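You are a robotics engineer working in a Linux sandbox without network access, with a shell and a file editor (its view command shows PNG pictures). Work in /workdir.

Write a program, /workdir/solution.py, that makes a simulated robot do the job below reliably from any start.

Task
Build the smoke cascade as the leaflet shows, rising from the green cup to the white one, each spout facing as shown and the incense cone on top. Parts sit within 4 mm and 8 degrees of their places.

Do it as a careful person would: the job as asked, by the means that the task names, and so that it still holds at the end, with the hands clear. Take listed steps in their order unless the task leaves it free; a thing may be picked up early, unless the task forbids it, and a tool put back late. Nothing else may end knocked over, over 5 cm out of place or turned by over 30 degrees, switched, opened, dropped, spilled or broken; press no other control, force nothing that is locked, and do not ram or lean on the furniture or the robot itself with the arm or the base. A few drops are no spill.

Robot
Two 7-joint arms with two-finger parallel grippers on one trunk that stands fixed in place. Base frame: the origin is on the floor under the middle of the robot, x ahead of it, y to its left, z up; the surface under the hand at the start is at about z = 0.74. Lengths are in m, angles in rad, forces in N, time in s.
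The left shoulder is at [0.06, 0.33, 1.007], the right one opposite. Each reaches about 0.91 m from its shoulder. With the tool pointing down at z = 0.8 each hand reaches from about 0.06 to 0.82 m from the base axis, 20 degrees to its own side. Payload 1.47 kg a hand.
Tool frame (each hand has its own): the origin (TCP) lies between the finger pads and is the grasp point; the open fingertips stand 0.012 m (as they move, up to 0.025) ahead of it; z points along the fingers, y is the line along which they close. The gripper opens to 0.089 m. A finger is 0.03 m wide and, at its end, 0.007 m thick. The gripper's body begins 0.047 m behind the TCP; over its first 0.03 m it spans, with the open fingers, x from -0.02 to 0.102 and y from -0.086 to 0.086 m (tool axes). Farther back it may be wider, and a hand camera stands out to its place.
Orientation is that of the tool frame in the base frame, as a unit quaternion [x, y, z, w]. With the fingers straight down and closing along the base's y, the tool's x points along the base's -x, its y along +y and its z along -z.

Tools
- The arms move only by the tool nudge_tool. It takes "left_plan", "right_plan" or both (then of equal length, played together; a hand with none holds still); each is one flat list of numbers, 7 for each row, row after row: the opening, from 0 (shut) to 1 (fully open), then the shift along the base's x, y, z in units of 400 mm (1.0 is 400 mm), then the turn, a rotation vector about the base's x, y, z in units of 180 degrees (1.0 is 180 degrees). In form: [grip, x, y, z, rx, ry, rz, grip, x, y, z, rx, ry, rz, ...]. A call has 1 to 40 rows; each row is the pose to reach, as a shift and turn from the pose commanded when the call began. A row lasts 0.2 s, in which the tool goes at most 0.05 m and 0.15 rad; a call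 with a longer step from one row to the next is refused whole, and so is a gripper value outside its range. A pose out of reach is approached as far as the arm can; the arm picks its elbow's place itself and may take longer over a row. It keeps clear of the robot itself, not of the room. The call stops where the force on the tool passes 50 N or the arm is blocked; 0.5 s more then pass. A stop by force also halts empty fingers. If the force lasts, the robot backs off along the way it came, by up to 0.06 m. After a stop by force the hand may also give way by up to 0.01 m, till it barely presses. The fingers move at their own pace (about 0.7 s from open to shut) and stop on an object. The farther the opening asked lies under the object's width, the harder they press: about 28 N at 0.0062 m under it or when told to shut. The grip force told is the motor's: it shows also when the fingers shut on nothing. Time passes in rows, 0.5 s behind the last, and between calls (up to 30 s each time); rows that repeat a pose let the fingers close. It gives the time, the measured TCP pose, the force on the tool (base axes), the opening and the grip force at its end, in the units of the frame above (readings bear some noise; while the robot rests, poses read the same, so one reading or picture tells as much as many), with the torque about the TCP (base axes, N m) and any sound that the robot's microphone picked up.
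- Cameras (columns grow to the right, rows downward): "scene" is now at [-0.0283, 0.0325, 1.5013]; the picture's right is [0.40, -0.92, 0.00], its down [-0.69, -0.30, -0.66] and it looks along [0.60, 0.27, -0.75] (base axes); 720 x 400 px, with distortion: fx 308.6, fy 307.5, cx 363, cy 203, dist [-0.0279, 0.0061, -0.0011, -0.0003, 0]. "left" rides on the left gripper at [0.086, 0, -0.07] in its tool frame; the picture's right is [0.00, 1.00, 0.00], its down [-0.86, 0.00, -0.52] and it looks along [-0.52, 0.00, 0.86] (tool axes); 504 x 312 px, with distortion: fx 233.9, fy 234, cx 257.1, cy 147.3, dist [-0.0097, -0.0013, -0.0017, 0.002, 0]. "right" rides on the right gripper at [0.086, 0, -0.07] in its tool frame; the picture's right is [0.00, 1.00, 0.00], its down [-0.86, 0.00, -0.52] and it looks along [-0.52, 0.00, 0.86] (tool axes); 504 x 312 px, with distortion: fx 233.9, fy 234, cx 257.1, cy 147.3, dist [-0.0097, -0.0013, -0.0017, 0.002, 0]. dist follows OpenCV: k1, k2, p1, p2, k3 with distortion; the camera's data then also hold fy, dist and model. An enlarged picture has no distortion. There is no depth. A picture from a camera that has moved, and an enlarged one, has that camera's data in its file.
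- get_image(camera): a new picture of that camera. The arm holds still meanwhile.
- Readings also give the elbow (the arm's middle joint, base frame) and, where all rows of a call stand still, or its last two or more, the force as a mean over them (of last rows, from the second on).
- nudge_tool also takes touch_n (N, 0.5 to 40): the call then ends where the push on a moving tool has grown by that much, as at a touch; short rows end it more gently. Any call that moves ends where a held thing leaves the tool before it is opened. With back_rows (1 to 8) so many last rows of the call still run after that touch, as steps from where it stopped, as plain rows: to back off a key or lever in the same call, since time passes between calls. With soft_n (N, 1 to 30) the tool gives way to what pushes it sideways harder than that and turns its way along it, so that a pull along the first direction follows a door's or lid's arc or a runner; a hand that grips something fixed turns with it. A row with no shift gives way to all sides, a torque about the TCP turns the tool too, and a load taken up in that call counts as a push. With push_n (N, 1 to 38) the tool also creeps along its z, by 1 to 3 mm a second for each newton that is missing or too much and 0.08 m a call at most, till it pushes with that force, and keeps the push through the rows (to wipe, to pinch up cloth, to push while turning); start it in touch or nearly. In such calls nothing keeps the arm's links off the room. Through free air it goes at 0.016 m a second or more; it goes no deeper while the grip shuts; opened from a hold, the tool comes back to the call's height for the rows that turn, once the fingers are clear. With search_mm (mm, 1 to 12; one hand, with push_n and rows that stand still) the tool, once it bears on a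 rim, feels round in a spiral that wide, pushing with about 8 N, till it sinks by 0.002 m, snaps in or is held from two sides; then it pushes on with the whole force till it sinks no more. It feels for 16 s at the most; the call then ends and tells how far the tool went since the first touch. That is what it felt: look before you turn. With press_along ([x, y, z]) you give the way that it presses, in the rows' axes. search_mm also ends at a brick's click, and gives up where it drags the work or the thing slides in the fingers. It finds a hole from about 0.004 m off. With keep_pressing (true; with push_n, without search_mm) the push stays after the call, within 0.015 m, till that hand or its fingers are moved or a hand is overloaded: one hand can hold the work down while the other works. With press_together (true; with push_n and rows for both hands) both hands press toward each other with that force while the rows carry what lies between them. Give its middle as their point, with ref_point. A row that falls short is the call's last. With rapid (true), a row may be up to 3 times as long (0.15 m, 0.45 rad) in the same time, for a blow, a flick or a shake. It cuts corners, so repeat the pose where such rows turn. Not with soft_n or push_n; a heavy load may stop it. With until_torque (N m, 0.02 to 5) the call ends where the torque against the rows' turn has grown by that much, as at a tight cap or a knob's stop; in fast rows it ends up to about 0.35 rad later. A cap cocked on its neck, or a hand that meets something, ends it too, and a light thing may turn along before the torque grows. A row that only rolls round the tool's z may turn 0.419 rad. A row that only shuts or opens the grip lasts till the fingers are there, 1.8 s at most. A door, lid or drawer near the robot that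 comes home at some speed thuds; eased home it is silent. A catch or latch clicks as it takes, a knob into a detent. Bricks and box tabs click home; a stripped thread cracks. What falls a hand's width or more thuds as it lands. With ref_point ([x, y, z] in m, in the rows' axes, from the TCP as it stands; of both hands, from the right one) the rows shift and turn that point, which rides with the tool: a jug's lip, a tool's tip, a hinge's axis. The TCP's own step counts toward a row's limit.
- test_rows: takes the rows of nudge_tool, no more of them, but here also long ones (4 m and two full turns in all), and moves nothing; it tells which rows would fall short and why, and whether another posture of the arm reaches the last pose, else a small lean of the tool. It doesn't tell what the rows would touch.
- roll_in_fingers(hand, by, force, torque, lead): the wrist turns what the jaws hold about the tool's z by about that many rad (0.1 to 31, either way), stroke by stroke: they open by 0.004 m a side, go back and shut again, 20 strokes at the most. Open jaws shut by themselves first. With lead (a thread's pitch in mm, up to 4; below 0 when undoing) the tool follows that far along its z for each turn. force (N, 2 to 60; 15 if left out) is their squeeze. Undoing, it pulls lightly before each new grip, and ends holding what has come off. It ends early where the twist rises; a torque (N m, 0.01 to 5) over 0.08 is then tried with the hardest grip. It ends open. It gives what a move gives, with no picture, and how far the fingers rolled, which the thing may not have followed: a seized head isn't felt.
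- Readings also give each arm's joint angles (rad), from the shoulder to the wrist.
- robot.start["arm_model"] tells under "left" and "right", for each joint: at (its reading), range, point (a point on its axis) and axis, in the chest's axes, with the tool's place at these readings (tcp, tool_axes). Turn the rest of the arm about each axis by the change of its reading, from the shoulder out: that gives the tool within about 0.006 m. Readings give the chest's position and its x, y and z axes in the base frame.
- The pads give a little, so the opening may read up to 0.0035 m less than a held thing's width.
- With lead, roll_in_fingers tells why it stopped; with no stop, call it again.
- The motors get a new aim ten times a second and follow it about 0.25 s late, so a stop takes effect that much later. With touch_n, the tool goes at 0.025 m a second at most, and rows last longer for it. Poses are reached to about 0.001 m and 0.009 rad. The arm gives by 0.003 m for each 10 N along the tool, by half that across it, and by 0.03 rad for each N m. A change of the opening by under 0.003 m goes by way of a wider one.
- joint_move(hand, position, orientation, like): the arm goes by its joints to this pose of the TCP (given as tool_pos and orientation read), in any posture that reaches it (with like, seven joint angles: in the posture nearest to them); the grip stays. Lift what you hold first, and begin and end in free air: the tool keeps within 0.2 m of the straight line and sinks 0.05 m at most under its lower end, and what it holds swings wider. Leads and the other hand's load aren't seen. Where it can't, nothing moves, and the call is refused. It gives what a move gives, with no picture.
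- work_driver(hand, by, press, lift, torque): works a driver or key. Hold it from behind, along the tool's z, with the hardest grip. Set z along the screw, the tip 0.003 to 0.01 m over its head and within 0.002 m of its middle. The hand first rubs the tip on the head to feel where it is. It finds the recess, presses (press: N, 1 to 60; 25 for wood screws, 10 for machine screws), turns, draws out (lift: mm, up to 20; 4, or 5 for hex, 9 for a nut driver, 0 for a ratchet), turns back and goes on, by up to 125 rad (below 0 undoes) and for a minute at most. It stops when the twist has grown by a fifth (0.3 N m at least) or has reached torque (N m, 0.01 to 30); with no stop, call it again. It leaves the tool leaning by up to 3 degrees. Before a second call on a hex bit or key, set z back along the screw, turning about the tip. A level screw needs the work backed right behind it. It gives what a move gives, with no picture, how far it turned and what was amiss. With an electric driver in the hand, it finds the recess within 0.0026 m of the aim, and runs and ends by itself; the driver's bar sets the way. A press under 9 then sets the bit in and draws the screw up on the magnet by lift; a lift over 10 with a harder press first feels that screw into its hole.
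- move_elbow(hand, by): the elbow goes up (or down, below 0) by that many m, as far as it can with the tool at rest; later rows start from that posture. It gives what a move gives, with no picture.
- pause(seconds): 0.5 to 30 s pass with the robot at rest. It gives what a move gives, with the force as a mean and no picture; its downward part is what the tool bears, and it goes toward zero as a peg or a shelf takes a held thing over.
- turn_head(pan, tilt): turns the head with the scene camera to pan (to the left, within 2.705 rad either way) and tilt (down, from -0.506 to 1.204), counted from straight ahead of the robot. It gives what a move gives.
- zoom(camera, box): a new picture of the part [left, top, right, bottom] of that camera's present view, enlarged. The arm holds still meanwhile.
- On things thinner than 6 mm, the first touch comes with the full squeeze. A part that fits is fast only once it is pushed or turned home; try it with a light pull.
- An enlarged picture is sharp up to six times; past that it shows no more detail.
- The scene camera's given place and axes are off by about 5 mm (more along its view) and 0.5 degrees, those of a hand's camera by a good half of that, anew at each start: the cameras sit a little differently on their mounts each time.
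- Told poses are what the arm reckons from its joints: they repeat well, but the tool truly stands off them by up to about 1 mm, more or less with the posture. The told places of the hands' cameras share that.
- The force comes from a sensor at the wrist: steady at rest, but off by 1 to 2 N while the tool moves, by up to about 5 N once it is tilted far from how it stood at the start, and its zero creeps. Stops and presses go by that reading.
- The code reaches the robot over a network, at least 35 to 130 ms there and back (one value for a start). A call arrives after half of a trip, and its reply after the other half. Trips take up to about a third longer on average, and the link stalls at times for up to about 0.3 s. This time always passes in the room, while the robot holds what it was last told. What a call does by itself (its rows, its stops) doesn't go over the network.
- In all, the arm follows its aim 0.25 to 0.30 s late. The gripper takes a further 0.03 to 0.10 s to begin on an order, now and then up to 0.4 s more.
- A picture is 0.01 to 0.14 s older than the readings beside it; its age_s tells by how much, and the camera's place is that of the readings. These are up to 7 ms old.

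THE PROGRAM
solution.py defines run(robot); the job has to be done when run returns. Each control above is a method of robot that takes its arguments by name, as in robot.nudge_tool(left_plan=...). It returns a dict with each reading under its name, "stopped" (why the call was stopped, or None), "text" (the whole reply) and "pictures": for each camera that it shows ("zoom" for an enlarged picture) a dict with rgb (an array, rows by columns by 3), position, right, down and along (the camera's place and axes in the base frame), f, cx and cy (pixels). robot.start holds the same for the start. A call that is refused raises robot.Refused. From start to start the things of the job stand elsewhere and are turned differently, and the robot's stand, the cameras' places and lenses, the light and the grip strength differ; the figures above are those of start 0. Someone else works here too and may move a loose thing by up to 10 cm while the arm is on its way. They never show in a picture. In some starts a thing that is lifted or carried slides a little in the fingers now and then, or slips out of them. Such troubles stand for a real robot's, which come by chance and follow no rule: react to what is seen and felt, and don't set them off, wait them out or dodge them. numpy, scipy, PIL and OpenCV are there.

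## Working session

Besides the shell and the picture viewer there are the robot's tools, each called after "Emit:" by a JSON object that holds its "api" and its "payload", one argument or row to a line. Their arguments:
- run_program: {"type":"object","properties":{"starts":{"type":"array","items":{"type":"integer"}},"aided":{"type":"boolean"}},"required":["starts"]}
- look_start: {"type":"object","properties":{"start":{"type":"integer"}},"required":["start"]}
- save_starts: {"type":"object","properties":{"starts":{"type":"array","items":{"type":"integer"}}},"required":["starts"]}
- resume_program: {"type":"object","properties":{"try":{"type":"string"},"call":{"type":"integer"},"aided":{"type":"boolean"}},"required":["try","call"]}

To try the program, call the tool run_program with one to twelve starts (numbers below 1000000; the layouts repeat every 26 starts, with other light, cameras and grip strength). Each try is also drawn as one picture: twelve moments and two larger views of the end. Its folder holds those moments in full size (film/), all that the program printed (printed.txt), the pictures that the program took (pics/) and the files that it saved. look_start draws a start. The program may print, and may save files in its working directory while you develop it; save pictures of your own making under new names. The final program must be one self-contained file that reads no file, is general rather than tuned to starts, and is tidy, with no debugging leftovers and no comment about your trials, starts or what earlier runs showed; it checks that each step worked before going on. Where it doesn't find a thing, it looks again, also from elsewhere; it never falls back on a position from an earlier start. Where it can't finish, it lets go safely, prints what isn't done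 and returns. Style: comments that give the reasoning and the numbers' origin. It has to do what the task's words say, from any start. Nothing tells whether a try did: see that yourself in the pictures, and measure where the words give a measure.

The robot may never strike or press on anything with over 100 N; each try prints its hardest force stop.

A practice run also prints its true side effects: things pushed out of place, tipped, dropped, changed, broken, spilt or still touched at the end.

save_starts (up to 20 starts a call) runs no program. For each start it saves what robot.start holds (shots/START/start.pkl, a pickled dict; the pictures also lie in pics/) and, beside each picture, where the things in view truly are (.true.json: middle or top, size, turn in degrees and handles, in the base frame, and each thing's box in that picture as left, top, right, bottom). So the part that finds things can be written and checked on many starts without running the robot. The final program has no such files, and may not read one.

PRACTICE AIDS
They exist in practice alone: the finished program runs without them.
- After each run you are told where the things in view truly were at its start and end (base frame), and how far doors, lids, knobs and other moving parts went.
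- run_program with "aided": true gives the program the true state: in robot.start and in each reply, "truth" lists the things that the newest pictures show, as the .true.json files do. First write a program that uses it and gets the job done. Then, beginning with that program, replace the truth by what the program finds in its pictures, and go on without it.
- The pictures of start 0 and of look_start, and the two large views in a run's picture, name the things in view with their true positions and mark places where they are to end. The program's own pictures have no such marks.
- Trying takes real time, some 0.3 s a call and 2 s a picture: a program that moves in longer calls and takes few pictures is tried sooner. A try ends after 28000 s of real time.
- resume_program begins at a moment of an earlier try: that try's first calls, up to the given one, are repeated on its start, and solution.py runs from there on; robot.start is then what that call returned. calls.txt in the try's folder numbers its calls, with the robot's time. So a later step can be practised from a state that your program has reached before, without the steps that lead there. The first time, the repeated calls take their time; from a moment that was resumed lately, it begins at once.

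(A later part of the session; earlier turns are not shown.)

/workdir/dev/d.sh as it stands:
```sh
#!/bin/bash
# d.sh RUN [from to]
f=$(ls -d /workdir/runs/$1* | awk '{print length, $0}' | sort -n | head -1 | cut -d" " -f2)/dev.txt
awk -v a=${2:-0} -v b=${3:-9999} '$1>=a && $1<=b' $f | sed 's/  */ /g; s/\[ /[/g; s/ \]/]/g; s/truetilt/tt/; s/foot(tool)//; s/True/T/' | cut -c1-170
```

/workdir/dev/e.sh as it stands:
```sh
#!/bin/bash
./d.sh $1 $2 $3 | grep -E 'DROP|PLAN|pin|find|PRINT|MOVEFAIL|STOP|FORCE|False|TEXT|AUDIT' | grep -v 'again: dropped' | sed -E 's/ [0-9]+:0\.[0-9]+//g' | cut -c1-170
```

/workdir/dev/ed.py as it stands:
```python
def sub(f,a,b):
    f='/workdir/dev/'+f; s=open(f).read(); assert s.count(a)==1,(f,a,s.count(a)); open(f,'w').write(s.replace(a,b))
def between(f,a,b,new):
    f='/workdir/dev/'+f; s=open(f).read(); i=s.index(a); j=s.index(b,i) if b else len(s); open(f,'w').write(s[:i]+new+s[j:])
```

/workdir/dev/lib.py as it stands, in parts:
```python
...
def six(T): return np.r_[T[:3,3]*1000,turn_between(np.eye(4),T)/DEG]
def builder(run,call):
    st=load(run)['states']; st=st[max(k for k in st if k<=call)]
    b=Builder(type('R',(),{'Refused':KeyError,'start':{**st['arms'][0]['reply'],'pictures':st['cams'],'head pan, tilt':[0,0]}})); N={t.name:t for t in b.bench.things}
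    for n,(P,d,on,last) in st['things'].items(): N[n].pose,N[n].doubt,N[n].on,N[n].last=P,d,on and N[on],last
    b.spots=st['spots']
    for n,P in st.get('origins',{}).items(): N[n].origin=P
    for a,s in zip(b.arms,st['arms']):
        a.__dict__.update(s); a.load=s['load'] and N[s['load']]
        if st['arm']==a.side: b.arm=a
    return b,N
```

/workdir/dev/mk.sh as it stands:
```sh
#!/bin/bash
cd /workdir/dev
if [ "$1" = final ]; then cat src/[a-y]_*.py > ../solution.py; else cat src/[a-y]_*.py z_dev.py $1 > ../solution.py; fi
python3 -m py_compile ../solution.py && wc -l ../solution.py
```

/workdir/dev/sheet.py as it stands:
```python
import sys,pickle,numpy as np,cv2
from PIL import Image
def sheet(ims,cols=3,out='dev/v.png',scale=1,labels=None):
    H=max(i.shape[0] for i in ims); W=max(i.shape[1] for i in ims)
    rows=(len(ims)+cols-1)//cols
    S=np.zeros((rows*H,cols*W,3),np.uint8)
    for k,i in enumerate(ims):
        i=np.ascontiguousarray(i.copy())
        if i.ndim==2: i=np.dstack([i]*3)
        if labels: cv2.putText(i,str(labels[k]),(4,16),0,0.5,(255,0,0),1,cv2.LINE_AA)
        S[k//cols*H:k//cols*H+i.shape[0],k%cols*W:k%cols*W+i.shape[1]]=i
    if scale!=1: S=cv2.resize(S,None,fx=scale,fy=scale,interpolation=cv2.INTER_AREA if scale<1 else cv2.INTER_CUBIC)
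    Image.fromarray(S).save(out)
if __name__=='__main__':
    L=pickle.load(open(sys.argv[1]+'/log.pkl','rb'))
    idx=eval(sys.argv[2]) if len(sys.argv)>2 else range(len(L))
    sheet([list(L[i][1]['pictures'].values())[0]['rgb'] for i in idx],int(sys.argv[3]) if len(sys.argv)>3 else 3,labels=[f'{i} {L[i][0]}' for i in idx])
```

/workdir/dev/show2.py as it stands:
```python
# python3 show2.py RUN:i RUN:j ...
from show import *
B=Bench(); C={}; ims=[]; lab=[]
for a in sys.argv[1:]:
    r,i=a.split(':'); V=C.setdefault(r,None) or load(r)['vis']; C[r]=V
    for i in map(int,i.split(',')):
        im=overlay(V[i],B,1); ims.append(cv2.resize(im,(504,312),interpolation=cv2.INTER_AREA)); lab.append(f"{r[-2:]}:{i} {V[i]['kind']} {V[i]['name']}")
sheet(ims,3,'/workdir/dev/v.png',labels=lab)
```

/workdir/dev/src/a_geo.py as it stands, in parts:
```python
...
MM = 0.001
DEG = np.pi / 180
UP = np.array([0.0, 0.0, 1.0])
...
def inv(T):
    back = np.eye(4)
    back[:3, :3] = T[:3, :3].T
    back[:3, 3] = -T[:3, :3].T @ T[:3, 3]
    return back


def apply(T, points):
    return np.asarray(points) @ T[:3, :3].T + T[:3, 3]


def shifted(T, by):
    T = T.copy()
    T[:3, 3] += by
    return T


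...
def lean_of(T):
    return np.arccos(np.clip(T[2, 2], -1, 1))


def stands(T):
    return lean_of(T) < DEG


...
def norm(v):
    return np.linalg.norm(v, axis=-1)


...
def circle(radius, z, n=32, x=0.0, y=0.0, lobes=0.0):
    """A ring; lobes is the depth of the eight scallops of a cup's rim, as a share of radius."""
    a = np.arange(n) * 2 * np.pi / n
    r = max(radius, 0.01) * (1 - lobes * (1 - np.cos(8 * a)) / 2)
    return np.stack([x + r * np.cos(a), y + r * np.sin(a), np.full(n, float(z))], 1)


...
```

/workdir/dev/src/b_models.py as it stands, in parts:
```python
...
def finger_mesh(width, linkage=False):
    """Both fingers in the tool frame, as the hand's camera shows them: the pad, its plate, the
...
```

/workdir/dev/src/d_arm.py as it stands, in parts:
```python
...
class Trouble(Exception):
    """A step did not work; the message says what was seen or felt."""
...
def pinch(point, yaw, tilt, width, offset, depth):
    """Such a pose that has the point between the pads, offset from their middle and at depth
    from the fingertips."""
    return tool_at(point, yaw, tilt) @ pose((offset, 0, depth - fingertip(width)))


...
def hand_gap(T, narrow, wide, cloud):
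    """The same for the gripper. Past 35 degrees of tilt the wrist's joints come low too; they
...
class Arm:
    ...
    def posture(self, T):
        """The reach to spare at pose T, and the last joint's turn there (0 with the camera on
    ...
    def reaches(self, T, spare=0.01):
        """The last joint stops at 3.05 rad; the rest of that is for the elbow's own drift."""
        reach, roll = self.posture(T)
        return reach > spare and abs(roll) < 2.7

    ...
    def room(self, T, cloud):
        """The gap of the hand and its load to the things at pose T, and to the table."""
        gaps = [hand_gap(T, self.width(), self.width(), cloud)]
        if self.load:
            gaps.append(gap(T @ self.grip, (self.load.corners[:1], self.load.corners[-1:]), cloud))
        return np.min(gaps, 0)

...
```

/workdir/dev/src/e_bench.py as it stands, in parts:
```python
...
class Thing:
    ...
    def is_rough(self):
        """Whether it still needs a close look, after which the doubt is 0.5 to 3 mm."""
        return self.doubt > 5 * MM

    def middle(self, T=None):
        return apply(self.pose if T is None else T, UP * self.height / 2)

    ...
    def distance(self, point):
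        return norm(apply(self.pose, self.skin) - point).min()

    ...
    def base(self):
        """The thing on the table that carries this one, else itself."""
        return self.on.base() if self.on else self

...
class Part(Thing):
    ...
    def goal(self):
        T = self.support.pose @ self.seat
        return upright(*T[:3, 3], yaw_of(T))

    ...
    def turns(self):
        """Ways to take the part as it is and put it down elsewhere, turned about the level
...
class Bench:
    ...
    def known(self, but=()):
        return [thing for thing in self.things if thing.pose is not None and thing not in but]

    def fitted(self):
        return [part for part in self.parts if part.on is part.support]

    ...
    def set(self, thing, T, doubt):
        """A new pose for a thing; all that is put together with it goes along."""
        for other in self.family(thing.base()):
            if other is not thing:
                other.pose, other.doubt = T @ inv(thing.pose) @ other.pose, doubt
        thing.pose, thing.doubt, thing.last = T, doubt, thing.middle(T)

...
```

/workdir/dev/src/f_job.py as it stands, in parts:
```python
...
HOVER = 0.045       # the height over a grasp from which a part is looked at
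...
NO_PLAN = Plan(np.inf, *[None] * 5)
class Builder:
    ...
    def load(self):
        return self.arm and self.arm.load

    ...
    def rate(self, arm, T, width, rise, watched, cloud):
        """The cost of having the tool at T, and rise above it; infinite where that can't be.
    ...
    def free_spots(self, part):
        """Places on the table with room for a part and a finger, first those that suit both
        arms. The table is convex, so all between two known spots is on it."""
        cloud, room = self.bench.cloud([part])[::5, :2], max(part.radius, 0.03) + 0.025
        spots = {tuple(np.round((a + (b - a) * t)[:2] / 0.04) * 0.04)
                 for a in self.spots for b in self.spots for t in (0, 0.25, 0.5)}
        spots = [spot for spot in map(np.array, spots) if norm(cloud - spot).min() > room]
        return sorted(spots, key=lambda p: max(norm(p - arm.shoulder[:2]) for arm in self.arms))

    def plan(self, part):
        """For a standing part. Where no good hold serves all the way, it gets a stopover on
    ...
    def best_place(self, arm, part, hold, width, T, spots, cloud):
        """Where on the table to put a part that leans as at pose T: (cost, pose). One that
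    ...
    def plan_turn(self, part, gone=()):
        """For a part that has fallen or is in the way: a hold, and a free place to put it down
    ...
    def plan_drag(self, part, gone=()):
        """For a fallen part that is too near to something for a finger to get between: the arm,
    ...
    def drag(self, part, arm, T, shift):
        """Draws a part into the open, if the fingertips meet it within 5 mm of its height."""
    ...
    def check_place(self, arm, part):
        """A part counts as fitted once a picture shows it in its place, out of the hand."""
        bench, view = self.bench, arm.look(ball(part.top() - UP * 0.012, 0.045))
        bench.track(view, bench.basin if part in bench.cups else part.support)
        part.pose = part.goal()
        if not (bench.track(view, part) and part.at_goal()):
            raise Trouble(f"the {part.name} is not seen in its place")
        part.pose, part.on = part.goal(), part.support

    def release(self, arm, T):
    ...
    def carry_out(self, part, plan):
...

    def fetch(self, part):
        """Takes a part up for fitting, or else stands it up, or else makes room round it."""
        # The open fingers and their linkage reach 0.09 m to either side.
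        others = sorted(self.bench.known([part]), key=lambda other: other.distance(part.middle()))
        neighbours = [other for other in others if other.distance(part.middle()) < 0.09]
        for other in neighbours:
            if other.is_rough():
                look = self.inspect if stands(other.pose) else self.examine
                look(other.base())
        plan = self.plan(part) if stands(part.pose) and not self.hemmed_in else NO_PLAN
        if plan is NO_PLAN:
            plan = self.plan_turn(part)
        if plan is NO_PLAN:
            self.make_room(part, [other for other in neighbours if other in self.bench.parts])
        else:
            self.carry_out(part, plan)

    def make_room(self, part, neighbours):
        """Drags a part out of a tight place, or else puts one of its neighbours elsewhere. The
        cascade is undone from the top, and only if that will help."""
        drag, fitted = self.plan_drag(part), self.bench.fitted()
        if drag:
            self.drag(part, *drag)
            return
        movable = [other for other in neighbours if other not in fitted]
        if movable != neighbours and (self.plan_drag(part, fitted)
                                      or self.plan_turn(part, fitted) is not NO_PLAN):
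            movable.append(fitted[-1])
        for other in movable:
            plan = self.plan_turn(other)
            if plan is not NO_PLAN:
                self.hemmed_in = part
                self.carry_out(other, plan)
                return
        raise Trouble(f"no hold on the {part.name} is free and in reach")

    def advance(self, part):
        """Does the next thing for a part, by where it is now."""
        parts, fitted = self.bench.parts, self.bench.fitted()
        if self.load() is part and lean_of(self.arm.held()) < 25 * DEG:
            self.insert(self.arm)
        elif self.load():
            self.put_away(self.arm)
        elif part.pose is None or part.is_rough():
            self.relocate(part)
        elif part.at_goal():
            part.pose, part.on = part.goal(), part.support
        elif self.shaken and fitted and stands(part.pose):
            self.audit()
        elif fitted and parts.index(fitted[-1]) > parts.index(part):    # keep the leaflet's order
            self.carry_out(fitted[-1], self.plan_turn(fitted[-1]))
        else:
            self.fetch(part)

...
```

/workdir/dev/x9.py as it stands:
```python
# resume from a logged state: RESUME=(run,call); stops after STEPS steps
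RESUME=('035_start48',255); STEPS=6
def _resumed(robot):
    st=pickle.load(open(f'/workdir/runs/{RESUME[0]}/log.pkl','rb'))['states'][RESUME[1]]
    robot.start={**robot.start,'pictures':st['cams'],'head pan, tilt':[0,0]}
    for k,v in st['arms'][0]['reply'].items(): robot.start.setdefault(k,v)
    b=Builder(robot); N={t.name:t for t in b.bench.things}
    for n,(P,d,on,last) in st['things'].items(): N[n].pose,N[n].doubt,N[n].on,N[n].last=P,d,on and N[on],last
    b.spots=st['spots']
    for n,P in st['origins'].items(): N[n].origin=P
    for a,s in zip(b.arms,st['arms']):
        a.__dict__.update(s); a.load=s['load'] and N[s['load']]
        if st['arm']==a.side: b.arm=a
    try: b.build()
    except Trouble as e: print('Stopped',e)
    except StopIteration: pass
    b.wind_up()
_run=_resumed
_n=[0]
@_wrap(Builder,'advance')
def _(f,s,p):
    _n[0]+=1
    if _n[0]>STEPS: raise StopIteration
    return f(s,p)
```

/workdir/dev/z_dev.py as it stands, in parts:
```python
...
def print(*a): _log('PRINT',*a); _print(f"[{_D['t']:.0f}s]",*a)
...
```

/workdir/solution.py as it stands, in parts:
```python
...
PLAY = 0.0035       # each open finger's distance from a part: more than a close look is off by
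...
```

```bash
cd /workdir/dev; python3 - <<'E'
from ed import *
between('src/f_job.py','''    def plan_drag(self, part, gone=()):''','''    # ------------------------------------------------------------ handling''','''    def plan_drag(self, part, gone=()):
        """For a fallen part that is too near to something for a finger to get between: the arm,
        its tool's pose with the fingertips on the part, and the shift that makes most room.
        The gap has to widen all the way, and by 5 mm at least."""
        cloud, skin = self.bench.cloud([part, *gone]), apply(part.pose, part.skin)
        top = skin[skin[:, 2] > skin[:, 2].max() - MM].mean(0)
        walls = cKDTree(cloud[cloud[:, 2] > skin[:, 2].min() + 3 * MM, :3])
        least, best, way = np.inf, None, np.linspace(0, 1, 7)
        for shift in circle(0.03, 0, 16):       # a finger needs 0.018 m with its backing and play
            gaps = np.array([walls.query(skin + shift * t)[0].min() for t in way])
            if stands(part.pose) or (gaps < (gaps[0] + 5 * MM) * way).any():
                continue
            for arm, turn, offset in itertools.product(self.arms, range(4), (0, 6, -6, 10, -10)):
                yaw = np.arctan2(shift[1], shift[0]) + turn * np.pi / 2
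                T, cost = pinch(top, yaw, 0, SHUT, offset * MM, 0), abs(offset) / 6 - 300 * gaps[-1]
                for t in way[::3]:
                    if cost < least:
                        cost += self.rate(arm, shifted(T, shift * t), SHUT, HOVER, top, cloud)
                if cost < least:
                    least, best = cost, (arm, T, shift)
        return best

''')
E
cat > q5.py <<'E'
from lib import *
def go(run,call,name):
    b,N=builder(run,call); p=N[name]
    print(run,call,six(p.pose),p.doubt,[q.name for q in b.bench.fitted()])
    for gone in ((),b.bench.fitted(),b.bench.parts):
        t0=time.time(); r=b.plan_drag(p,gone); t=b.plan_turn(p,gone); print('  ',r and (r[0].side,six(r[1]),r[2]*1000),t.cost,round(time.time()-t0,1))
go('035_start48',241,'short stem')
go('035_start33',626,'incense cone')
E
python3 q5.py; for r in 027_start56 032_start44; do ./e.sh $r | grep -B3 -m1 NONE; done
```

```text
035_start48 241 [ 621.53  231.34  746.12    1.41 -125.22 -125.19] 0.001 ['shortest stem', 'green cup']
   None inf 0.7
   None inf 0.7
   ('left', array([ 610.01,  268.06,  776.09, -180.  ,    0.  ,    0.  ]), array([-30.,   0.,   0.])) inf 0.6
035_start33 626 [579.21  14.3  757.89 -45.51 -79.55 -45.35] 0.001 ['shortest stem', 'green cup', 'short stem', 'yellow cup', 'long stem', 'blue cup', 'longest stem', 'white cup', 'collar']
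   None inf 0.8
   ('right', array([ 580.69,   16.41,  789.32, -166.3 ,   68.88,    0.  ]), array([ 21.21, -21.21,   0.  ])) inf 0.6
   ('right', array([ 580.69,   16.41,  789.32, -166.3 ,   68.88,    0.  ]), array([ 21.21, -21.21,   0.  ])) inf 0.7
 82.5 #53 v18 track stem holder False m0.01 sh0.12 d[12.6 -26.2] 0.2 err [11.8 -25.8 0.] 0.1 tt 0
 87.2 #55 v19 track stem holder False m0.55 sh0.05 d[8.7 -2.] 1.0 err [8. -1.6 0.] 1.0 tt 0
 87.2 #55 v20 pin shortest stem T 2.4s lean90 up0.0 err [-0.3 -0.1 0.] 10.7 tt 90
 87.2 #55 PLAN shortest stem NONE 0.3s
 73.1 #47 DROP shortest stem at [755.4 213.2 858.5] basin 227.51787532565388
 75.0 #49 v13 find shortest stem T 1.2s lean104 err [3. -0.2 -5.5] -3.2 tt 59
 83.9 #53 v16 pin shortest stem T 2.5s lean77 up0.0 err [2. 0.3 -5.6] 3.3 tt 59
 83.9 #53 PLAN shortest stem NONE 0.5s
```

```bash
cd /workdir/dev; sed -i '/^go(/d' q5.py; cat >> q5.py <<'E'
go('027_start56',55,'shortest stem')
go('032_start44',53,'shortest stem')
for run,call in(('027_start56',55),('032_start44',53)):
    b,N=builder(run,call); p=N['shortest stem']
    for n in('stem holder','leaflet'): print(n,apply(inv(N[n].pose)@p.pose,np.array([[0,0,0],[0,0,p.height]]))*1000, N[n].doubt)
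E
python3 q5.py;  python3 show2.py 027_start56:20,21 032_start44:16,17
```

```text
027_start56 55 [756.69 252.04 746.   -69.12  69.54 -69.54] 0.02 []
   None inf 0.3
   None inf 0.3
   None inf 0.3
032_start44 53 [ 757.73  187.83  745.87 -102.3   -12.75 -126.76] 0.02 []
   None inf 0.3
   None inf 0.3
   None inf 0.3
stem holder [[  -8.68  -79.41    6.  ]
 [   2.31 -128.19    6.  ]] 0.0005520939136709854
leaflet [[ -5.05 233.11   6.  ]
 [ 44.95 233.31   6.  ]] 0.0010999686348428107
stem holder [[-78.18  71.15   5.87]
 [-77.16  22.39  16.89]] 0.0005
leaflet [[ 75.45 247.13   5.87]
 [121.75 262.44  16.89]] 0.0008678473317745509
```

View /workdir/dev/v.png

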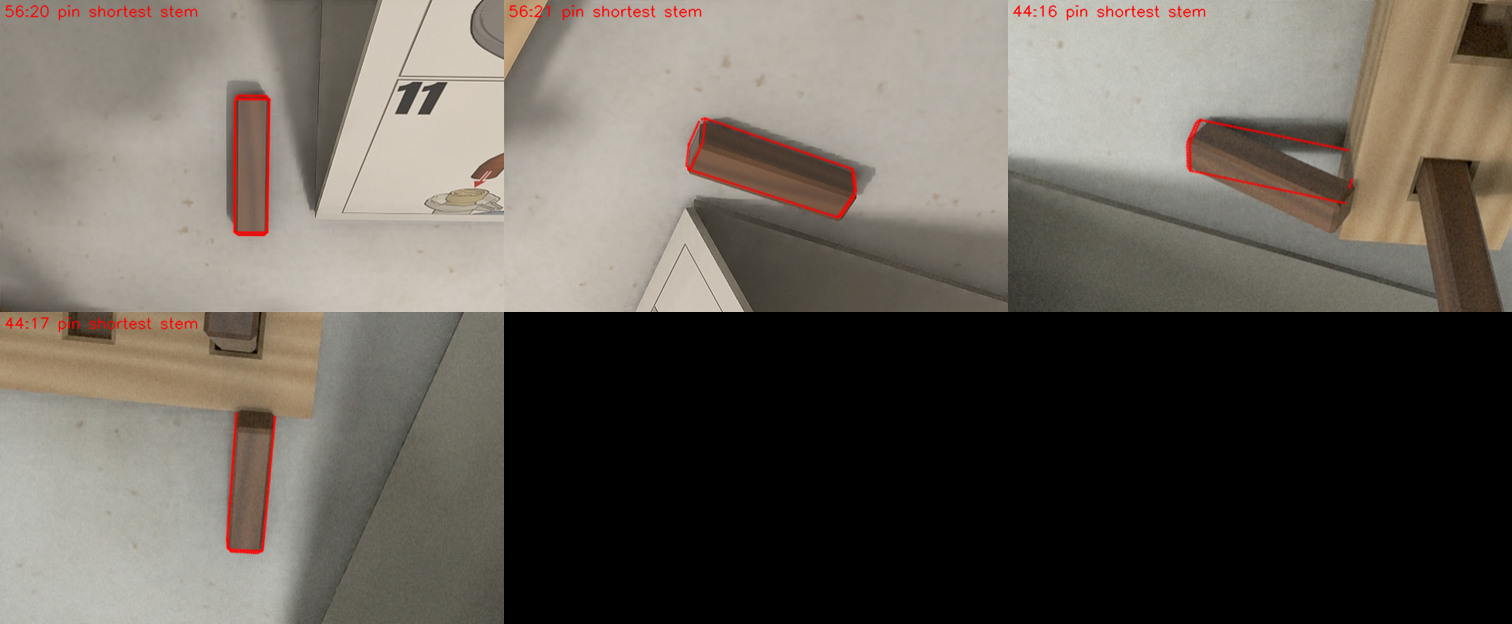

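```bash
cd /workdir/dev; cat > q6.py <<'E'
from lib import *
b,N=builder('027_start56',55); p=N['shortest stem']
cloud=b.bench.cloud([p]); res=collections.Counter(); best=[]
for cost,start,hold,width,end in p.turns():
    T=start@hold
    for arm in b.arms:
        r=arm.reaches(T) and arm.reaches(shifted(T,UP*HOVER))
        g=[hand_gap(shifted(T,UP*u),width,width+2*PLAY,cloud)[0] for u in (0,HOVER/2,HOVER)]
        res[arm.side,r,min(g)>0]+=1
        best.append((min(g),arm.side,r,arm.posture(T),round(np.arcsin(-T[2,0])/DEG),np.array(g)*1000,T[:3,2]))
print(res)
seen=set()
for x in sorted(best,key=lambda x:-x[0]):
    k=(x[1],x[4],round(x[0],3))
    if k in seen or x[1]=='right': continue
    seen.add(k); print(x)
    if len(seen)>14: break
print(six(N['leaflet'].pose),six(N['stem holder'].pose))
for t in b.bench.known(): print(t.name, t.middle(), t.doubt)
E
python3 q6.py
```

```text
Counter({('right', np.False_, np.False_): 121, ('left', np.False_, np.False_): 88, ('left', np.True_, np.False_): 33, ('left', np.False_, np.True_): 1, ('right', np.False_, np.True_): 1})
(np.float64(0.0011755532577835605), 'left', np.False_, (np.float64(-0.03103959725311911), np.float64(3.041432029797636)), -12, array([1.18, 2.29, 4.66]), array([-0.21,  0.  , -0.98]))
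(np.float64(-0.0014360969914368582), 'left', np.False_, (np.float64(0.05537099188308969), np.float64(3.0286622920247135)), 12, array([-1.44, -1.39,  4.22]), array([ 0.21, -0.  , -0.98]))
(np.float64(-0.0014360969914368824), 'left', np.True_, (np.float64(0.05537099188308947), np.float64(-0.11293036156507957)), -12, array([-1.44, -1.39,  4.22]), array([ 0.21, -0.  , -0.98]))
(np.float64(-0.0014360969914369692), 'left', np.False_, (np.float64(0.08007545691022766), np.float64(3.0202324005032732)), 18, array([-1.44, -1.39,  5.64]), array([ 0.31, -0.  , -0.95]))
(np.float64(-0.0014360969914369935), 'left', np.True_, (np.float64(0.08007545691022744), np.float64(-0.12136025308652003)), -18, array([-1.44, -1.39,  5.64]), array([ 0.31, -0.  , -0.95]))
(np.float64(-0.0014479683047617764), 'left', np.False_, (np.float64(-0.008401178240200702), np.float64(3.0402095386842225)), -6, array([-1.45,  2.3 ,  6.49]), array([-0.1 ,  0.  , -0.99]))
(np.float64(-0.0014479683047618319), 'left', np.False_, (np.float64(0.035467464753309086), np.float64(3.033929484146681)), 6, array([-1.45, -1.39,  5.64]), array([ 0.1 , -0.  , -0.99]))
(np.float64(-0.0014479683047618874), 'left', np.False_, (np.float64(0.01398754383571732), np.float64(3.037731456740192)), 0, array([-1.45,  2.42,  5.64]), array([ 0., -0., -1.]))
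(np.float64(-0.0022142582300749185), 'left', np.True_, (np.float64(0.01398754383571732), np.float64(-0.10386119684960148)), 0, array([-2.21,  2.42,  5.64]), array([-0., -0., -1.]))
(np.float64(-0.003176878294536654), 'left', np.False_, (np.float64(-0.008401178240200924), np.float64(-0.1013831149055709)), 6, array([-3.18,  5.22,  6.31]), array([-0.1 ,  0.  , -0.99]))
(np.float64(-0.004438773640069228), 'left', np.True_, (np.float64(0.08779483028731683), np.float64(-0.1294888193153798)), -24, array([-4.44, -1.39, -1.18]), array([ 0.41, -0.  , -0.91]))
(np.float64(-0.00443877364006945), 'left', np.False_, (np.float64(0.08779483028731683), np.float64(3.0121038342744133)), 24, array([-4.44, -1.39, -1.18]), array([ 0.41, -0.  , -0.91]))
(np.float64(-0.004812670758848212), 'left', np.False_, (np.float64(-0.031039597253119333), np.float64(-0.10016062379215745)), 12, array([-4.81,  4.59,  6.33]), array([-0.21,  0.  , -0.98]))
(np.float64(-0.006476877945958228), 'left', np.False_, (np.float64(-0.060365935669829396), np.float64(3.042403422973311)), -18, array([-6.48,  2.29,  2.33]), array([-0.31,  0.  , -0.95]))
(np.float64(-0.007364869111487068), 'left', np.False_, (np.float64(0.09296194729225471), np.float64(3.0008837533487895)), 30, array([-7.36, -3.53, -1.33]), array([ 0.5 , -0.  , -0.87]))
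[759.4   18.89 740.     0.     0.    -0.58] [681.29 278.42 740.     0.     0.    76.96]
basin [0.65 0.03 0.75] 0.0014652200344580715
leaflet [0.76 0.02 0.87] 0.0010999686348428107
stem holder [0.68 0.28 0.75] 0.0005520939136709854
shortest stem [0.78 0.25 0.75] 0.02
green cup [ 0.6  -0.23  0.76] 0.02
short stem [0.7  0.35 0.79] 0.0005520939136709854
yellow cup [0.46 0.02 0.76] 0.02
long stem [0.67 0.21 0.8 ] 0.0005520939136709854
blue cup [ 0.57 -0.14  0.76] 0.001464599969022615
longest stem [0.69 0.3  0.81] 0.0005520939136709854
white cup [0.57 0.29 0.76] 0.0007880065260394683
collar [ 0.63 -0.35  0.75] 0.02
incense cone [ 0.71 -0.12  0.76] 0.0013310843284399959
```

```bash
cd /workdir/dev; python3 - <<'E'
from ed import *
between('src/f_job.py','''        least, best, way = np.inf''','''                for t in way[::3]:''','''        # Tilt (degrees) and offset (mm); tilted fingers touch with their lower corners.
        touches = [(0, offset) for offset in (0, 6, -6, 10, -10)]
        touches += [(tilt, -12 * np.sign(tilt)) for tilt in (15, -15, 30, -30)]
        least, best, way = np.inf, None, np.linspace(0, 1, 7)
        for shift in circle(0.03, 0, 16):       # a finger needs 0.018 m with its backing and play
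            gaps = np.array([walls.query(skin + shift * t)[0].min() for t in way])
            if stands(part.pose) or (gaps < (gaps[0] + 5 * MM) * way).any():
                continue
            yaws = np.arctan2(shift[1], shift[0]) + np.arange(4) * np.pi / 2
            for (tilt, offset), arm, yaw in itertools.product(touches, self.arms, yaws):
                T = pinch(top, yaw, tilt * DEG, SHUT, offset * MM, 0)
                cost = abs(tilt) / 10 + abs(offset) / 6 - 300 * gaps[-1]
''')
E
cat >> q5.py <<'E'
go('035_start48',255,'short stem')
for tl in (15,-15,30):
    T=pinch(np.zeros(3),0.3,tl*DEG,SHUT,-12*MM*np.sign(tl),0); print(apply(T,finger_mesh(SHUT).V)[:,2].min()*1000)
E
python3 q5.py | grep -v '^\(stem h\|leafl\| \[\)'
```

```text
027_start56 55 [756.69 252.04 746.   -69.12  69.54 -69.54] 0.02 []
   None inf 0.4
   None inf 0.4
   ('left', array([779.79, 250.68, 778.73, 173.87,  -0.  ,  46.59]), array([ 0., 30.,  0.])) inf 0.4
032_start44 53 [ 757.73  187.83  745.87 -102.3   -12.75 -126.76] 0.02 []
   None inf 0.4
   None inf 0.4
   None inf 0.3
035_start48 255 [ 621.53  231.34  746.12    1.41 -125.22 -125.19] 0.02 ['shortest stem', 'green cup']
   ('left', array([ 610.01,  268.06,  776.09, -180.  ,    0.  ,    0.  ]), array([-30.,   0.,   0.])) inf 1.0
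   ('left', array([ 610.01,  268.06,  776.09, -180.  ,    0.  ,    0.  ]), array([-30.,   0.,   0.])) inf 1.0
   ('left', array([ 610.01,  268.06,  776.09, -180.  ,    0.  ,    0.  ]), array([-30.,   0.,   0.])) inf 0.8
-0.05049376603122324
-0.05049376603122324
-0.363968101562806
```

```bash
cd /workdir/dev; python3 - <<'E'
from ed import *
between('src/f_job.py','''    def fetch(self, part):''','''    def advance''','''    def fetch(self, part):
        """Takes a part up for fitting, or else stands it up, or else makes room round it."""
        for other in self.bench.known([part]):
            # The open fingers and their linkage reach 0.09 m to either side.
            if other.is_rough() and other.distance(part.middle()) < 0.09:
                look = self.inspect if stands(other.pose) else self.examine
                look(other.base())
        plan = self.plan(part) if stands(part.pose) and not self.hemmed_in else NO_PLAN
        if plan is NO_PLAN:
            plan = self.plan_turn(part)
        if plan is NO_PLAN:
            self.make_room(part)
        else:
            self.carry_out(part, plan)

    def in_the_way(self, part):
        """As few parts as will do whose removal lets a part be taken or dragged; none if that
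        doesn't help. The fitted ones are the first to be spared, then the farthest."""
        def frees(gone):
            return self.plan_drag(part, gone) or self.plan_turn(part, gone) is not NO_PLAN

        others = [other for other in self.bench.known([part]) if other in self.bench.parts]
        others.sort(key=lambda other: (other.on is other.support, other.distance(part.middle())))
        needed = others if frees(others) else []
        for spared in needed[::-1]:
            rest = [other for other in needed if other is not spared]
            if frees(rest):
                needed = rest
        return needed

    def make_room(self, part):
        """Drags a part out of a tight place, or else puts a part that is in the way elsewhere."""
        self.hemmed_in, drag, fitted = part, self.plan_drag(part), self.bench.fitted()
        if drag:
            self.drag(part, *drag)
            return
        for other in self.in_the_way(part):
            other = fitted[-1] if other in fitted else other    # the cascade is undone in turn
            plan = self.plan_turn(other)
            if plan is not NO_PLAN:
                self.carry_out(other, plan)
                return
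        raise Trouble(f"no hold on the {part.name} is free and in reach")

''')
sub('src/f_job.py','''        spots = [spot for spot in map(np.array, spots) if norm(cloud - spot).min() > room]
''','''        spots = [spot for spot in map(np.array, spots) if norm(cloud - spot).min() > room]
        if self.hemmed_in not in (None, part):      # a tilted hand needs 0.15 m to get at that one
            spots = [spot for spot in spots if norm(spot - self.hemmed_in.last[:2]) > 0.15]
''')
E
cat > q5.py <<'E'
from lib import *
def go(run,call,name):
    b,N=builder(run,call); p=N[name]; t0=time.time(); b.hemmed_in=p
    w=b.in_the_way(p); print(run,call,[o.name for o in w],round(time.time()-t0,1),len(b.free_spots(w[0])) if w else '')
go('035_start48',241,'short stem')
go('035_start33',626,'incense cone')
go('027_start56',55,'shortest stem')
go('032_start44',53,'shortest stem')
go('035_start42',426,'blue cup')
E
python3 q5.py; awk 'length>100' src/*.py
```

```text
035_start48 241 ['longest stem'] 5.0 7
035_start33 626 ['short stem', 'yellow cup', 'green cup', 'blue cup'] 3.5 31
027_start56 55 ['longest stem'] 2.1 1
032_start44 53 [] 0.3 
035_start42 426 ['shortest stem', 'green cup'] 55.4 24
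```

```bash
cd /workdir/dev; python3 - <<'E'
from ed import *
between('src/f_job.py','''    def free_spots(self, part):''','''    def plan(self, part):''','''    def free_spots(self, part):
        """Places on the table with room for a part and a finger, first those that suit both
        arms, last those within a tilted hand's 0.15 m of a part that is hemmed in. The table is
        convex, so all between two known spots is on it."""
        def rank(spot):
            crowds = self.hemmed_in and norm(spot - self.hemmed_in.middle()[:2]) < 0.15
            return bool(crowds) + max(norm(spot - arm.shoulder[:2]) for arm in self.arms)

        cloud, room = self.bench.cloud([part])[::5, :2], max(part.radius, 0.03) + 0.025
        spots = {tuple(np.round((a + (b - a) * t)[:2] / 0.04) * 0.04)
                 for a in self.spots for b in self.spots for t in (0, 0.25, 0.5)}
        return sorted((p for p in map(np.array, spots) if norm(cloud - p).min() > room), key=rank)

''')
E
grep -n hemmed_in src/*.py; awk 'length>100' src/*.py; python3 replay.py 034_start53 empty.py & python3 replay.py 034_start36 empty.py; wait
```

```text
src/f_job.py:26:        self.hemmed_in = None       # a part that has to be got out before the building goes on
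src/f_job.py:315:            crowds = self.hemmed_in and norm(spot - self.hemmed_in.middle()[:2]) < 0.15
src/f_job.py:603:        return self.hemmed_in or next(missing, None)
src/f_job.py:609:            if part is self.hemmed_in:
src/f_job.py:610:                self.hemmed_in = None
src/f_job.py:621:        plan = self.plan(part) if stands(part.pose) and not self.hemmed_in else NO_PLAN
src/f_job.py:646:        self.hemmed_in, drag, fitted = part, self.plan_drag(part), self.bench.fitted()
[501s] The smoke cascade is built.
034_start53 SAME 327 0.0e+00 51
[476s] The smoke cascade is built.
034_start36 SAME 334 0.0e+00 54
```

```bash
cd /workdir/dev; python3 - <<'E'
from ed import *
sub('src/f_job.py','''            part.pose, part.on = part.goal(), part.support
        elif self.shaken''','''            part.pose, part.on, self.hemmed_in = part.goal(), part.support, None
        elif self.shaken''')
sub('x9.py','''RESUME=('035_start48',255); STEPS=6
def _resumed(robot):
''','''CASES=[('035_start48',241,9),('035_start42',453,8),('035_start33',626,60),('027_start56',55,9)]
def _resumed(robot):
    global STEPS
    *RESUME,STEPS=min(CASES,key=lambda c:abs(pickle.load(open(f'/workdir/runs/{c[0]}/log.pkl','rb'))['calls'][c[1]-1][2]['time']-robot.start['time']))
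''')
sub('x9.py',"st['origins'].items()","st.get('origins',{}).items()")
E
./mk.sh x9.py; for c in "035_start42 453" "035_start33 626" "027_start56 55"; do set -- $c; sed -n "$2p" ../runs/$1/calls.txt; python3 -c "
import pickle
L=pickle.load(open('/workdir/runs/$1/log.pkl','rb')); print(L['calls'][$2-1][0],L['calls'][$2-1][2]['time'], $2 in L['states'], list(L['states'][$2]['arms'][0]))"; done
```

```text
2236 ../solution.py
453 858.7 s nudge_tool
nudge_tool 858.7 True ['mount', 'offset', 'aim', 'opening', 'grip', 'reply', 'load']
626 1179.2 s zoom
55 87.3 s zoomTraceback (most recent call last):
  File "<string>", line 3, in <module>
    L=pickle.load(open('/workdir/runs/035_start33/log.pkl','rb')); print(L['calls'][626-1][0],L['calls'][626-1][2]['time'], 626 in L['states'], list(L['states'][626]['arms'][0]))
                                                                                              ~~~~~~~~~~~~~~~~~~~~^^^^^^^^
KeyError: 'time'
Traceback (most recent call last):
  File "<string>", line 3, in <module>
    L=pickle.load(open('/workdir/runs/027_start56/log.pkl','rb')); print(L['calls'][55-1][0],L['calls'][55-1][2]['time'], 55 in L['states'], list(L['states'][55]['arms'][0]))
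                                                                                             ~~~~~~~~~~~~~~~~~~~^^^^^^^^
KeyError: 'time'
```

```bash
cd /workdir/dev; python3 - <<'E'
from ed import *
between('x9.py','CASES=','    st=pickle','''def _resumed(robot):
    global STEPS
    *RESUME,STEPS=eval(open('/workdir/dev/case.txt').read())
''')
E
echo "'035_start42',453,8" > case.txt; ./mk.sh x9.py
```

```text
2235 ../solution.py
```

Emit:
{"api": "resume_program", "payload": {
  "try": "035_start42",
  "call": 453,
  "aided": true
}}

```text
start 42: the program ran to its end; ended at 951 s after 60 calls; force stops 0; side effects: none; picture: runs/038_start42/film.png
truly, at the start (base frame, m): black basin middle [0.503, 0.448, 0.753], turned -34.0 degrees; shortest stem middle [0.378, 0.659, 0.773], turned -47.0 degrees; green spouted cup middle [0.658, 0.103, 0.756], turned -71.0 degrees; short stem middle [0.315, 0.726, 0.785], turned -47.0 degrees; yellow spouted cup middle [0.364, 0.352, 0.756], turned 57.0 degrees; long stem middle [0.409, 0.625, 0.797], turned -47.0 degrees; blue spouted cup middle [0.656, 0.342, 0.756], turned -63.0 degrees; longest stem middle [0.346, 0.692, 0.809], turned -47.0 degrees; white spouted cup middle [0.246, 0.659, 0.756], turned 97.0 degrees; brass cone collar middle [0.704, 0.176, 0.753], turned 45.0 degrees; incense cone middle [0.543, 0.234, 0.758], turned 168.0 degrees; stem holder middle [0.362, 0.675, 0.752], turned -47.0 degrees
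truly, at the end (base frame, m): black basin middle [0.501, 0.448, 0.753], turned -37.0 degrees; shortest stem middle [0.525, 0.407, 0.773], turned -36.0 degrees; green spouted cup middle [0.522, 0.402, 0.803], turned -125.0 degrees; short stem middle [0.49, 0.434, 0.785], turned 53.0 degrees; yellow spouted cup middle [0.495, 0.431, 0.827], turned -37.0 degrees; long stem middle [0.598, 0.122, 0.789], turned -60.0 degrees; longest stem middle [0.346, 0.692, 0.809], turned -47.0 degrees; white spouted cup middle [0.246, 0.659, 0.756], turned 97.0 degrees; brass cone collar middle [0.704, 0.176, 0.753], turned 45.0 degrees; incense cone middle [0.543, 0.234, 0.758], turned 168.0 degrees; stem holder middle [0.362, 0.675, 0.752], turned -47.0 degrees
[909s] Trying again: the long stem has slipped out of the fingers.
```

```bash
cd /workdir/dev; ./e.sh 038_start42; echo "'027_start56',55,9" > case.txt
```

```text
 861.8 #3 PLAN yellow cup left c0.1 w52 tilt0 post[108.2 0.7] 0.0s
 892.9 #29 PLAN long stem left c0.8 w12 tilt0 post[132.9 -0.4] 0.0s
 907.2 #38 STOP stopped in row 7 (left hand): the held thing left the tool; the commanded pose is now the measured one
 908.8 #39 MOVEFAIL [519.3 473.7 985.9 161. 80.6 -0.] [557.8 314. 947.8 -174. -45.5 -0.5] [0.309, 0.112, -0.284, 1.974, 0.033, 1.056, 0.522] (np.float64(0.185068637380114
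 908.8 #39 PRINT Trying again: the long stem has slipped out of the fingers.
 910.6 #41 v9 find long stem T 2.3s lean78 err [5.8 6.5 15.2] 4.1 tt 90
 918.8 #45 v10 pin long stem T 2.5s lean90 up0.0 err [0.1 1. 0.] 0.3 tt 90
 918.8 #45 PLAN long stem left c7.3 w12 tilt-48 post[212.9 -1.4] -> [600. 120.] tilt42 lean0 0.7s
```

Emit:
{"api": "resume_program", "payload": {
  "try": "027_start56",
  "call": 55,
  "aided": true
}}

```text
start 56: the program ran to its end; ended at 277 s after 101 calls; force stops 0; side effects: none; picture: runs/039_start56/film.png
truly, at the start (base frame, m): black basin middle [0.654, 0.03, 0.753], turned -89.0 degrees; shortest stem middle [0.677, 0.256, 0.773], turned -103.0 degrees; green spouted cup middle [0.601, -0.247, 0.756], turned -119.0 degrees; short stem middle [0.698, 0.345, 0.785], turned -103.0 degrees; yellow spouted cup middle [0.468, 0.01, 0.756], turned -93.0 degrees; long stem middle [0.667, 0.211, 0.797], turned -103.0 degrees; blue spouted cup middle [0.57, -0.141, 0.756], turned 161.0 degrees; longest stem middle [0.688, 0.301, 0.809], turned -103.0 degrees; white spouted cup middle [0.581, 0.291, 0.756], turned -24.0 degrees; brass cone collar middle [0.642, -0.364, 0.753], turned -153.0 degrees; incense cone middle [0.713, -0.121, 0.758], turned -159.0 degrees; raw paste bar middle [0.452, 0.845, 0.746], turned -90.0 degrees; raw paste bar middle [0.405, 0.845, 0.746], turned -90.0 degrees; raw paste bar middle [0.499, 0.845, 0.746], turned -90.0 degrees; raw paste bar middle [0.546, 0.845, 0.746], turned -90.0 degrees; wooden punch middle [0.595, 0.845, 0.756], turned -90.0 degrees
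truly, at the end (base frame, m): black basin middle [0.654, 0.03, 0.753], turned -89.0 degrees; shortest stem middle [0.681, -0.24, 0.746], turned -119.0 degrees; green spouted cup middle [0.532, -0.25, 0.756], turned -113.0 degrees; short stem middle [0.698, 0.345, 0.785], turned -103.0 degrees; yellow spouted cup middle [0.468, 0.01, 0.756], turned -93.0 degrees; long stem middle [0.667, 0.211, 0.797], turned -103.0 degrees; blue spouted cup middle [0.57, -0.141, 0.756], turned 161.0 degrees; longest stem middle [0.521, 0.162, 0.801], turned -133.0 degrees; white spouted cup middle [0.581, 0.291, 0.756], turned -24.0 degrees; brass cone collar middle [0.642, -0.364, 0.753], turned -153.0 degrees; incense cone middle [0.713, -0.121, 0.758], turned -159.0 degrees
```

```bash
cd /workdir/dev; ./e.sh 039_start56
```

```text
 89.2 #2 v0 find shortest stem T 1.8s lean103 err [-1.7 2.4 4.7] 22.3 tt 90
 92.5 #4 v1 track stem holder False m0.99 sh0.03 d[1.6 -0.4] -0.0 err [0.9 0.1 0.] -0.1 tt 0
 96.6 #6 v2 track stem holder False m0.39 sh0.08 d[17.2 -4.] 0.4 err [16.4 -3.6 0.] 0.3 tt 0
 96.6 #6 v3 pin shortest stem T 2.3s lean90 up0.0 err [-0.1 -0.7 0.] 10.7 tt 90
 96.6 #6 PLAN shortest stem NONE 0.2s
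 96.6 #6 PLAN shortest stem NONE 0.2s
 96.6 #6 PLAN longest stem left c0.1 w12 tilt0 post[85.1 -1.4] -> [520. 160.] tilt0 lean0 0.5s
 123.4 #19 PLAN shortest stem NONE 0.2s
 123.4 #19 PLAN drag shortest stem left [0. 30. 0.]
 140.0 #30 v6 find shortest stem T 1.0s lean93 err [-1.2 1.6 3.6] -14.2 tt 90
 142.8 #32 v7 track stem holder False m0.23 sh0.23 d[21.7 -6.3] 8.1 err [21.6 -7.7 0.] 7.9 tt 0
 147.5 #34 v8 track stem holder False m0.81 sh0.06 d[6.3 -1.5] -0.0 err [6.2 -2.8 0.] -0.2 tt 0
 147.5 #34 v9 pin shortest stem T 2.1s lean90 up0.0 err [-0.6 0.1 0.] 8.3 tt 90
 147.5 #34 PLAN shortest stem left c50.7 w12 tilt-18 post[81.8 -0.1] -> [541.7 -52.5] tilt-18 lean90 0.4s
 177.5 #50 v11 find shortest stem T 1.3s lean89 err [-0.1 0. 1.4] -26.5 tt 90
 184.7 #54 v12 pin shortest stem T 2.9s lean90 up0.0 err [0.4 -0.3 0.] -33.7 tt 90
 189.7 #56 PLAN shortest stem right c47.9 w12 tilt0 post[181. 1.1] -> [701.7 -252.5] tilt0 lean90 0.6s
 227.0 #74 v15 find shortest stem T 1.5s lean18 err [-33.8 -124.2 19.8] -43.2 tt 90
 234.9 #78 v16 pin shortest stem False 2.1s lean15 up-13.0 err [-40.6 -123.2 6.9] 29.3 tt 90
 238.9 #80 v18 find shortest stem T 0.7s lean86 err [-0.7 0.1 2.9] 32.8 tt 90
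 245.3 #84 v19 pin shortest stem T 1.6s lean90 up0.0 err [-0.8 0.5 0.] 29.5 tt 90
 248.8 #86 v21 track green cup False m0.18 sh1.00 d[-34.1 -11.9] -5.5 err [26.4 -0. 0.1] -11.3 tt 0
 252.9 #88 v22 track green cup False m0.05 sh1.00 d[23.3 -30.9] -3.5 err [84. -19.2 0.1] -9.3 tt 0
 252.9 #88 PLAN shortest stem right c48.2 w12 tilt0 post[99.2 0.7] -> [701.7 -252.5] tilt0 lean90 0.4s
```

```bash
cd /workdir/dev; cat > q6.py <<'E'
from lib import *
for call in (56,88):
    b,N=builder('039_start56',call); p=N['shortest stem']
    if call==56:
        V=load('039_start56')['vis'][12]; p.pose=V['out']
    print(call,six(p.pose),[(t.name,np.round(t.middle()[:2],2),round(t.doubt,3)) for t in b.bench.known()])
    cloud=b.bench.cloud([p]); spots=b.free_spots(p); print(np.array(spots).T)
    res=collections.Counter()
    for cost,start,hold,width,end in p.turns():
        if lean_of(end)>1: continue
        T=start@hold
        for arm in b.arms:
            r=arm.reaches(T) and arm.reaches(shifted(T,UP*HOVER))
            c=b.rate(arm,T,width,HOVER,p.middle(),cloud)
            e=b.best_place(arm,p,hold,width,end,spots[:12],cloud)[0]
            e2=b.best_place(arm,p,hold,width,end,spots,cloud)[0]
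            res[arm.side,round(np.arcsin(-T[2,0])/DEG),bool(r),bool(c<np.inf),bool(e<np.inf),bool(e2<np.inf)]+=1
    for k in sorted(res): print(k,res[k])
E
python3 q6.py
```

```text
56 [498.67 -27.9  746.   110.59 -29.31 110.59] [('basin', array([0.65, 0.03]), np.float64(0.001)), ('leaflet', array([0.76, 0.02]), np.float64(0.001)), ('stem holder', array([0.68, 0.28]), 0.001), ('shortest stem', array([ 0.52, -0.04]), 0.001), ('green cup', array([ 0.6 , -0.23]), 0.02), ('short stem', array([0.7 , 0.34]), 0.001), ('yellow cup', array([0.46, 0.02]), 0.02), ('long stem', array([0.67, 0.21]), 0.001), ('blue cup', array([ 0.57, -0.14]), np.float64(0.001)), ('longest stem', array([0.52, 0.16]), 0.02), ('white cup', array([0.57, 0.29]), np.float64(0.001)), ('collar', array([ 0.63, -0.35]), 0.02), ('incense cone', array([ 0.71, -0.12]), np.float64(0.001))]
[[ 0.52  0.52  0.68]
 [-0.04  0.08 -0.24]]
('left', -48, False, False, True, True) 1
('left', -48, True, False, True, True) 1
('right', -48, True, False, True, True) 2
88 [ 657.42 -227.17  746.    -52.68   90.41  -90.41] [('basin', array([0.65, 0.03]), np.float64(0.001)), ('leaflet', array([0.76, 0.02]), np.float64(0.001)), ('stem holder', array([0.68, 0.28]), 0.001), ('shortest stem', array([ 0.68, -0.24]), 0.001), ('green cup', array([ 0.6 , -0.23]), 0.02), ('short stem', array([0.7 , 0.34]), 0.001), ('yellow cup', array([0.47, 0.02]), np.float64(0.001)), ('long stem', array([0.67, 0.21]), 0.001), ('blue cup', array([ 0.57, -0.14]), np.float64(0.001)), ('longest stem', array([0.52, 0.16]), 0.02), ('white cup', array([0.57, 0.29]), np.float64(0.001)), ('collar', array([ 0.63, -0.35]), 0.02), ('incense cone', array([ 0.71, -0.12]), np.float64(0.001))]
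[[ 0.52  0.68]
 [ 0.08 -0.24]]
('left', -48, False, False, True, True) 1
('left', -48, True, False, True, True) 1
('right', -48, False, False, True, True) 1
('right', -48, True, False, True, True) 1
```

```bash
cd /workdir/dev; ls ../shots | head -40 | tr '\n' ' '; ls ../shots/3 ../shots/3/pics; python3 - <<'E'
import json,glob
t=json.load(open(glob.glob('/workdir/shots/3/pics/*scene*.true.json')[0]))
t=t if isinstance(t,list) else t
print(json.dumps(t)[:900])
E
sed -n 1,40p src/c_vision.py
```

```text
0 1 10 11 12 13 14 15 16 17 18 19 2 20 21 22 23 24 25 3 4 5 6 7 8 9 ../shots/3:
pics
start.pkl

../shots/3/pics:
000_left.json
000_left.png
000_left.true.json
000_right.json
000_right.png
000_right.true.json
000_scene.json
000_scene.png
000_scene.true.json
{"time_s": 0.0, "things": [{"name": "black basin", "centre": [0.601, 0.014, 0.753], "size": [0.174, 0.171, 0.026], "yaw": -90.0, "tilt": 0, "foot_top_z": [0.74, 0.766], "box": [336, 177, 390, 219]}, {"name": "shortest stem", "centre": [0.638, 0.227, 0.773], "size": [0.012, 0.012, 0.05], "yaw": -91.0, "tilt": 0, "foot_top_z": [0.748, 0.798], "box": [295, 178, 301, 188]}, {"name": "green spouted cup", "centre": [0.463, -0.358, 0.756], "size": [0.068, 0.056, 0.032], "yaw": 118.0, "tilt": 0, "foot_top_z": [0.74, 0.772], "box": [479, 222, 502, 240]}, {"name": "short stem", "centre": [0.64, 0.319, 0.785], "size": [0.012, 0.012, 0.074], "yaw": -91.0, "tilt": 0, "foot_top_z": [0.748, 0.822], "box": [265, 172, 274, 188]}, {"name": "yellow spouted cup", "centre": [0.544, 0.318, 0.756], "size": [0.065, 0.053, 0.032], "yaw": 152.0, "tilt": 0, "foot_top_z": [0.74, 0.772], "box": [258, 199, 275, 216]}


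# ---------------------------------------------------------------- pictures
# A body is a (mesh, pose). A shot is a (view, mesh, the bodies that may hide some of it).

NO_SHIFT = np.zeros((1, 3))


def camera_pose(picture):
    """The camera's pose; its told axes are rounded, so they are squared up."""
    T = pose(picture["position"])
    u, _, vt = np.linalg.svd(np.stack([picture[k] for k in ("right", "down", "along")], 1))
    T[:3, :3] = u @ vt
    return T


def box_round(camera, T, points):
    """The zoom box, of the picture's own shape, that shows the points from camera pose T.
    It enlarges six times at most, since there is no more detail to be had."""
    size = np.array(camera["rgb"].shape[1::-1])
    q = apply(inv(T), points)
    uv = q[:, :2] / np.maximum(q[:, 2:], 0.01) * camera["f"] + [camera["cx"], camera["cy"]]
    low, high = np.clip(uv.min(0), 0, size), np.clip(uv.max(0), 0, size)
    half = size / 2 * np.clip(((high - low) / size).max(), 1 / 6, 1)
    middle = np.clip((low + high) / 2, half, size - half)
    return np.r_[middle - half, middle + half].tolist()


def sample(image, uv):
    """An image's values at pixel positions of any shape; zero outside."""
    flat = uv.astype(np.float32, copy=False).reshape(-1, uv.shape[-2], 2)
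    rows = 30000                # OpenCV takes fewer than 2 ** 15 rows at a time
    pieces = [cv2.remap(image, flat[i:i + rows], None, cv2.INTER_LINEAR)
              for i in range(0, len(flat), rows)]
    return np.concatenate(pieces).reshape(uv.shape[:-1] + image.shape[2:])


class View:
    """An enlarged, hence undistorted, picture and the camera's pose for it."""
```

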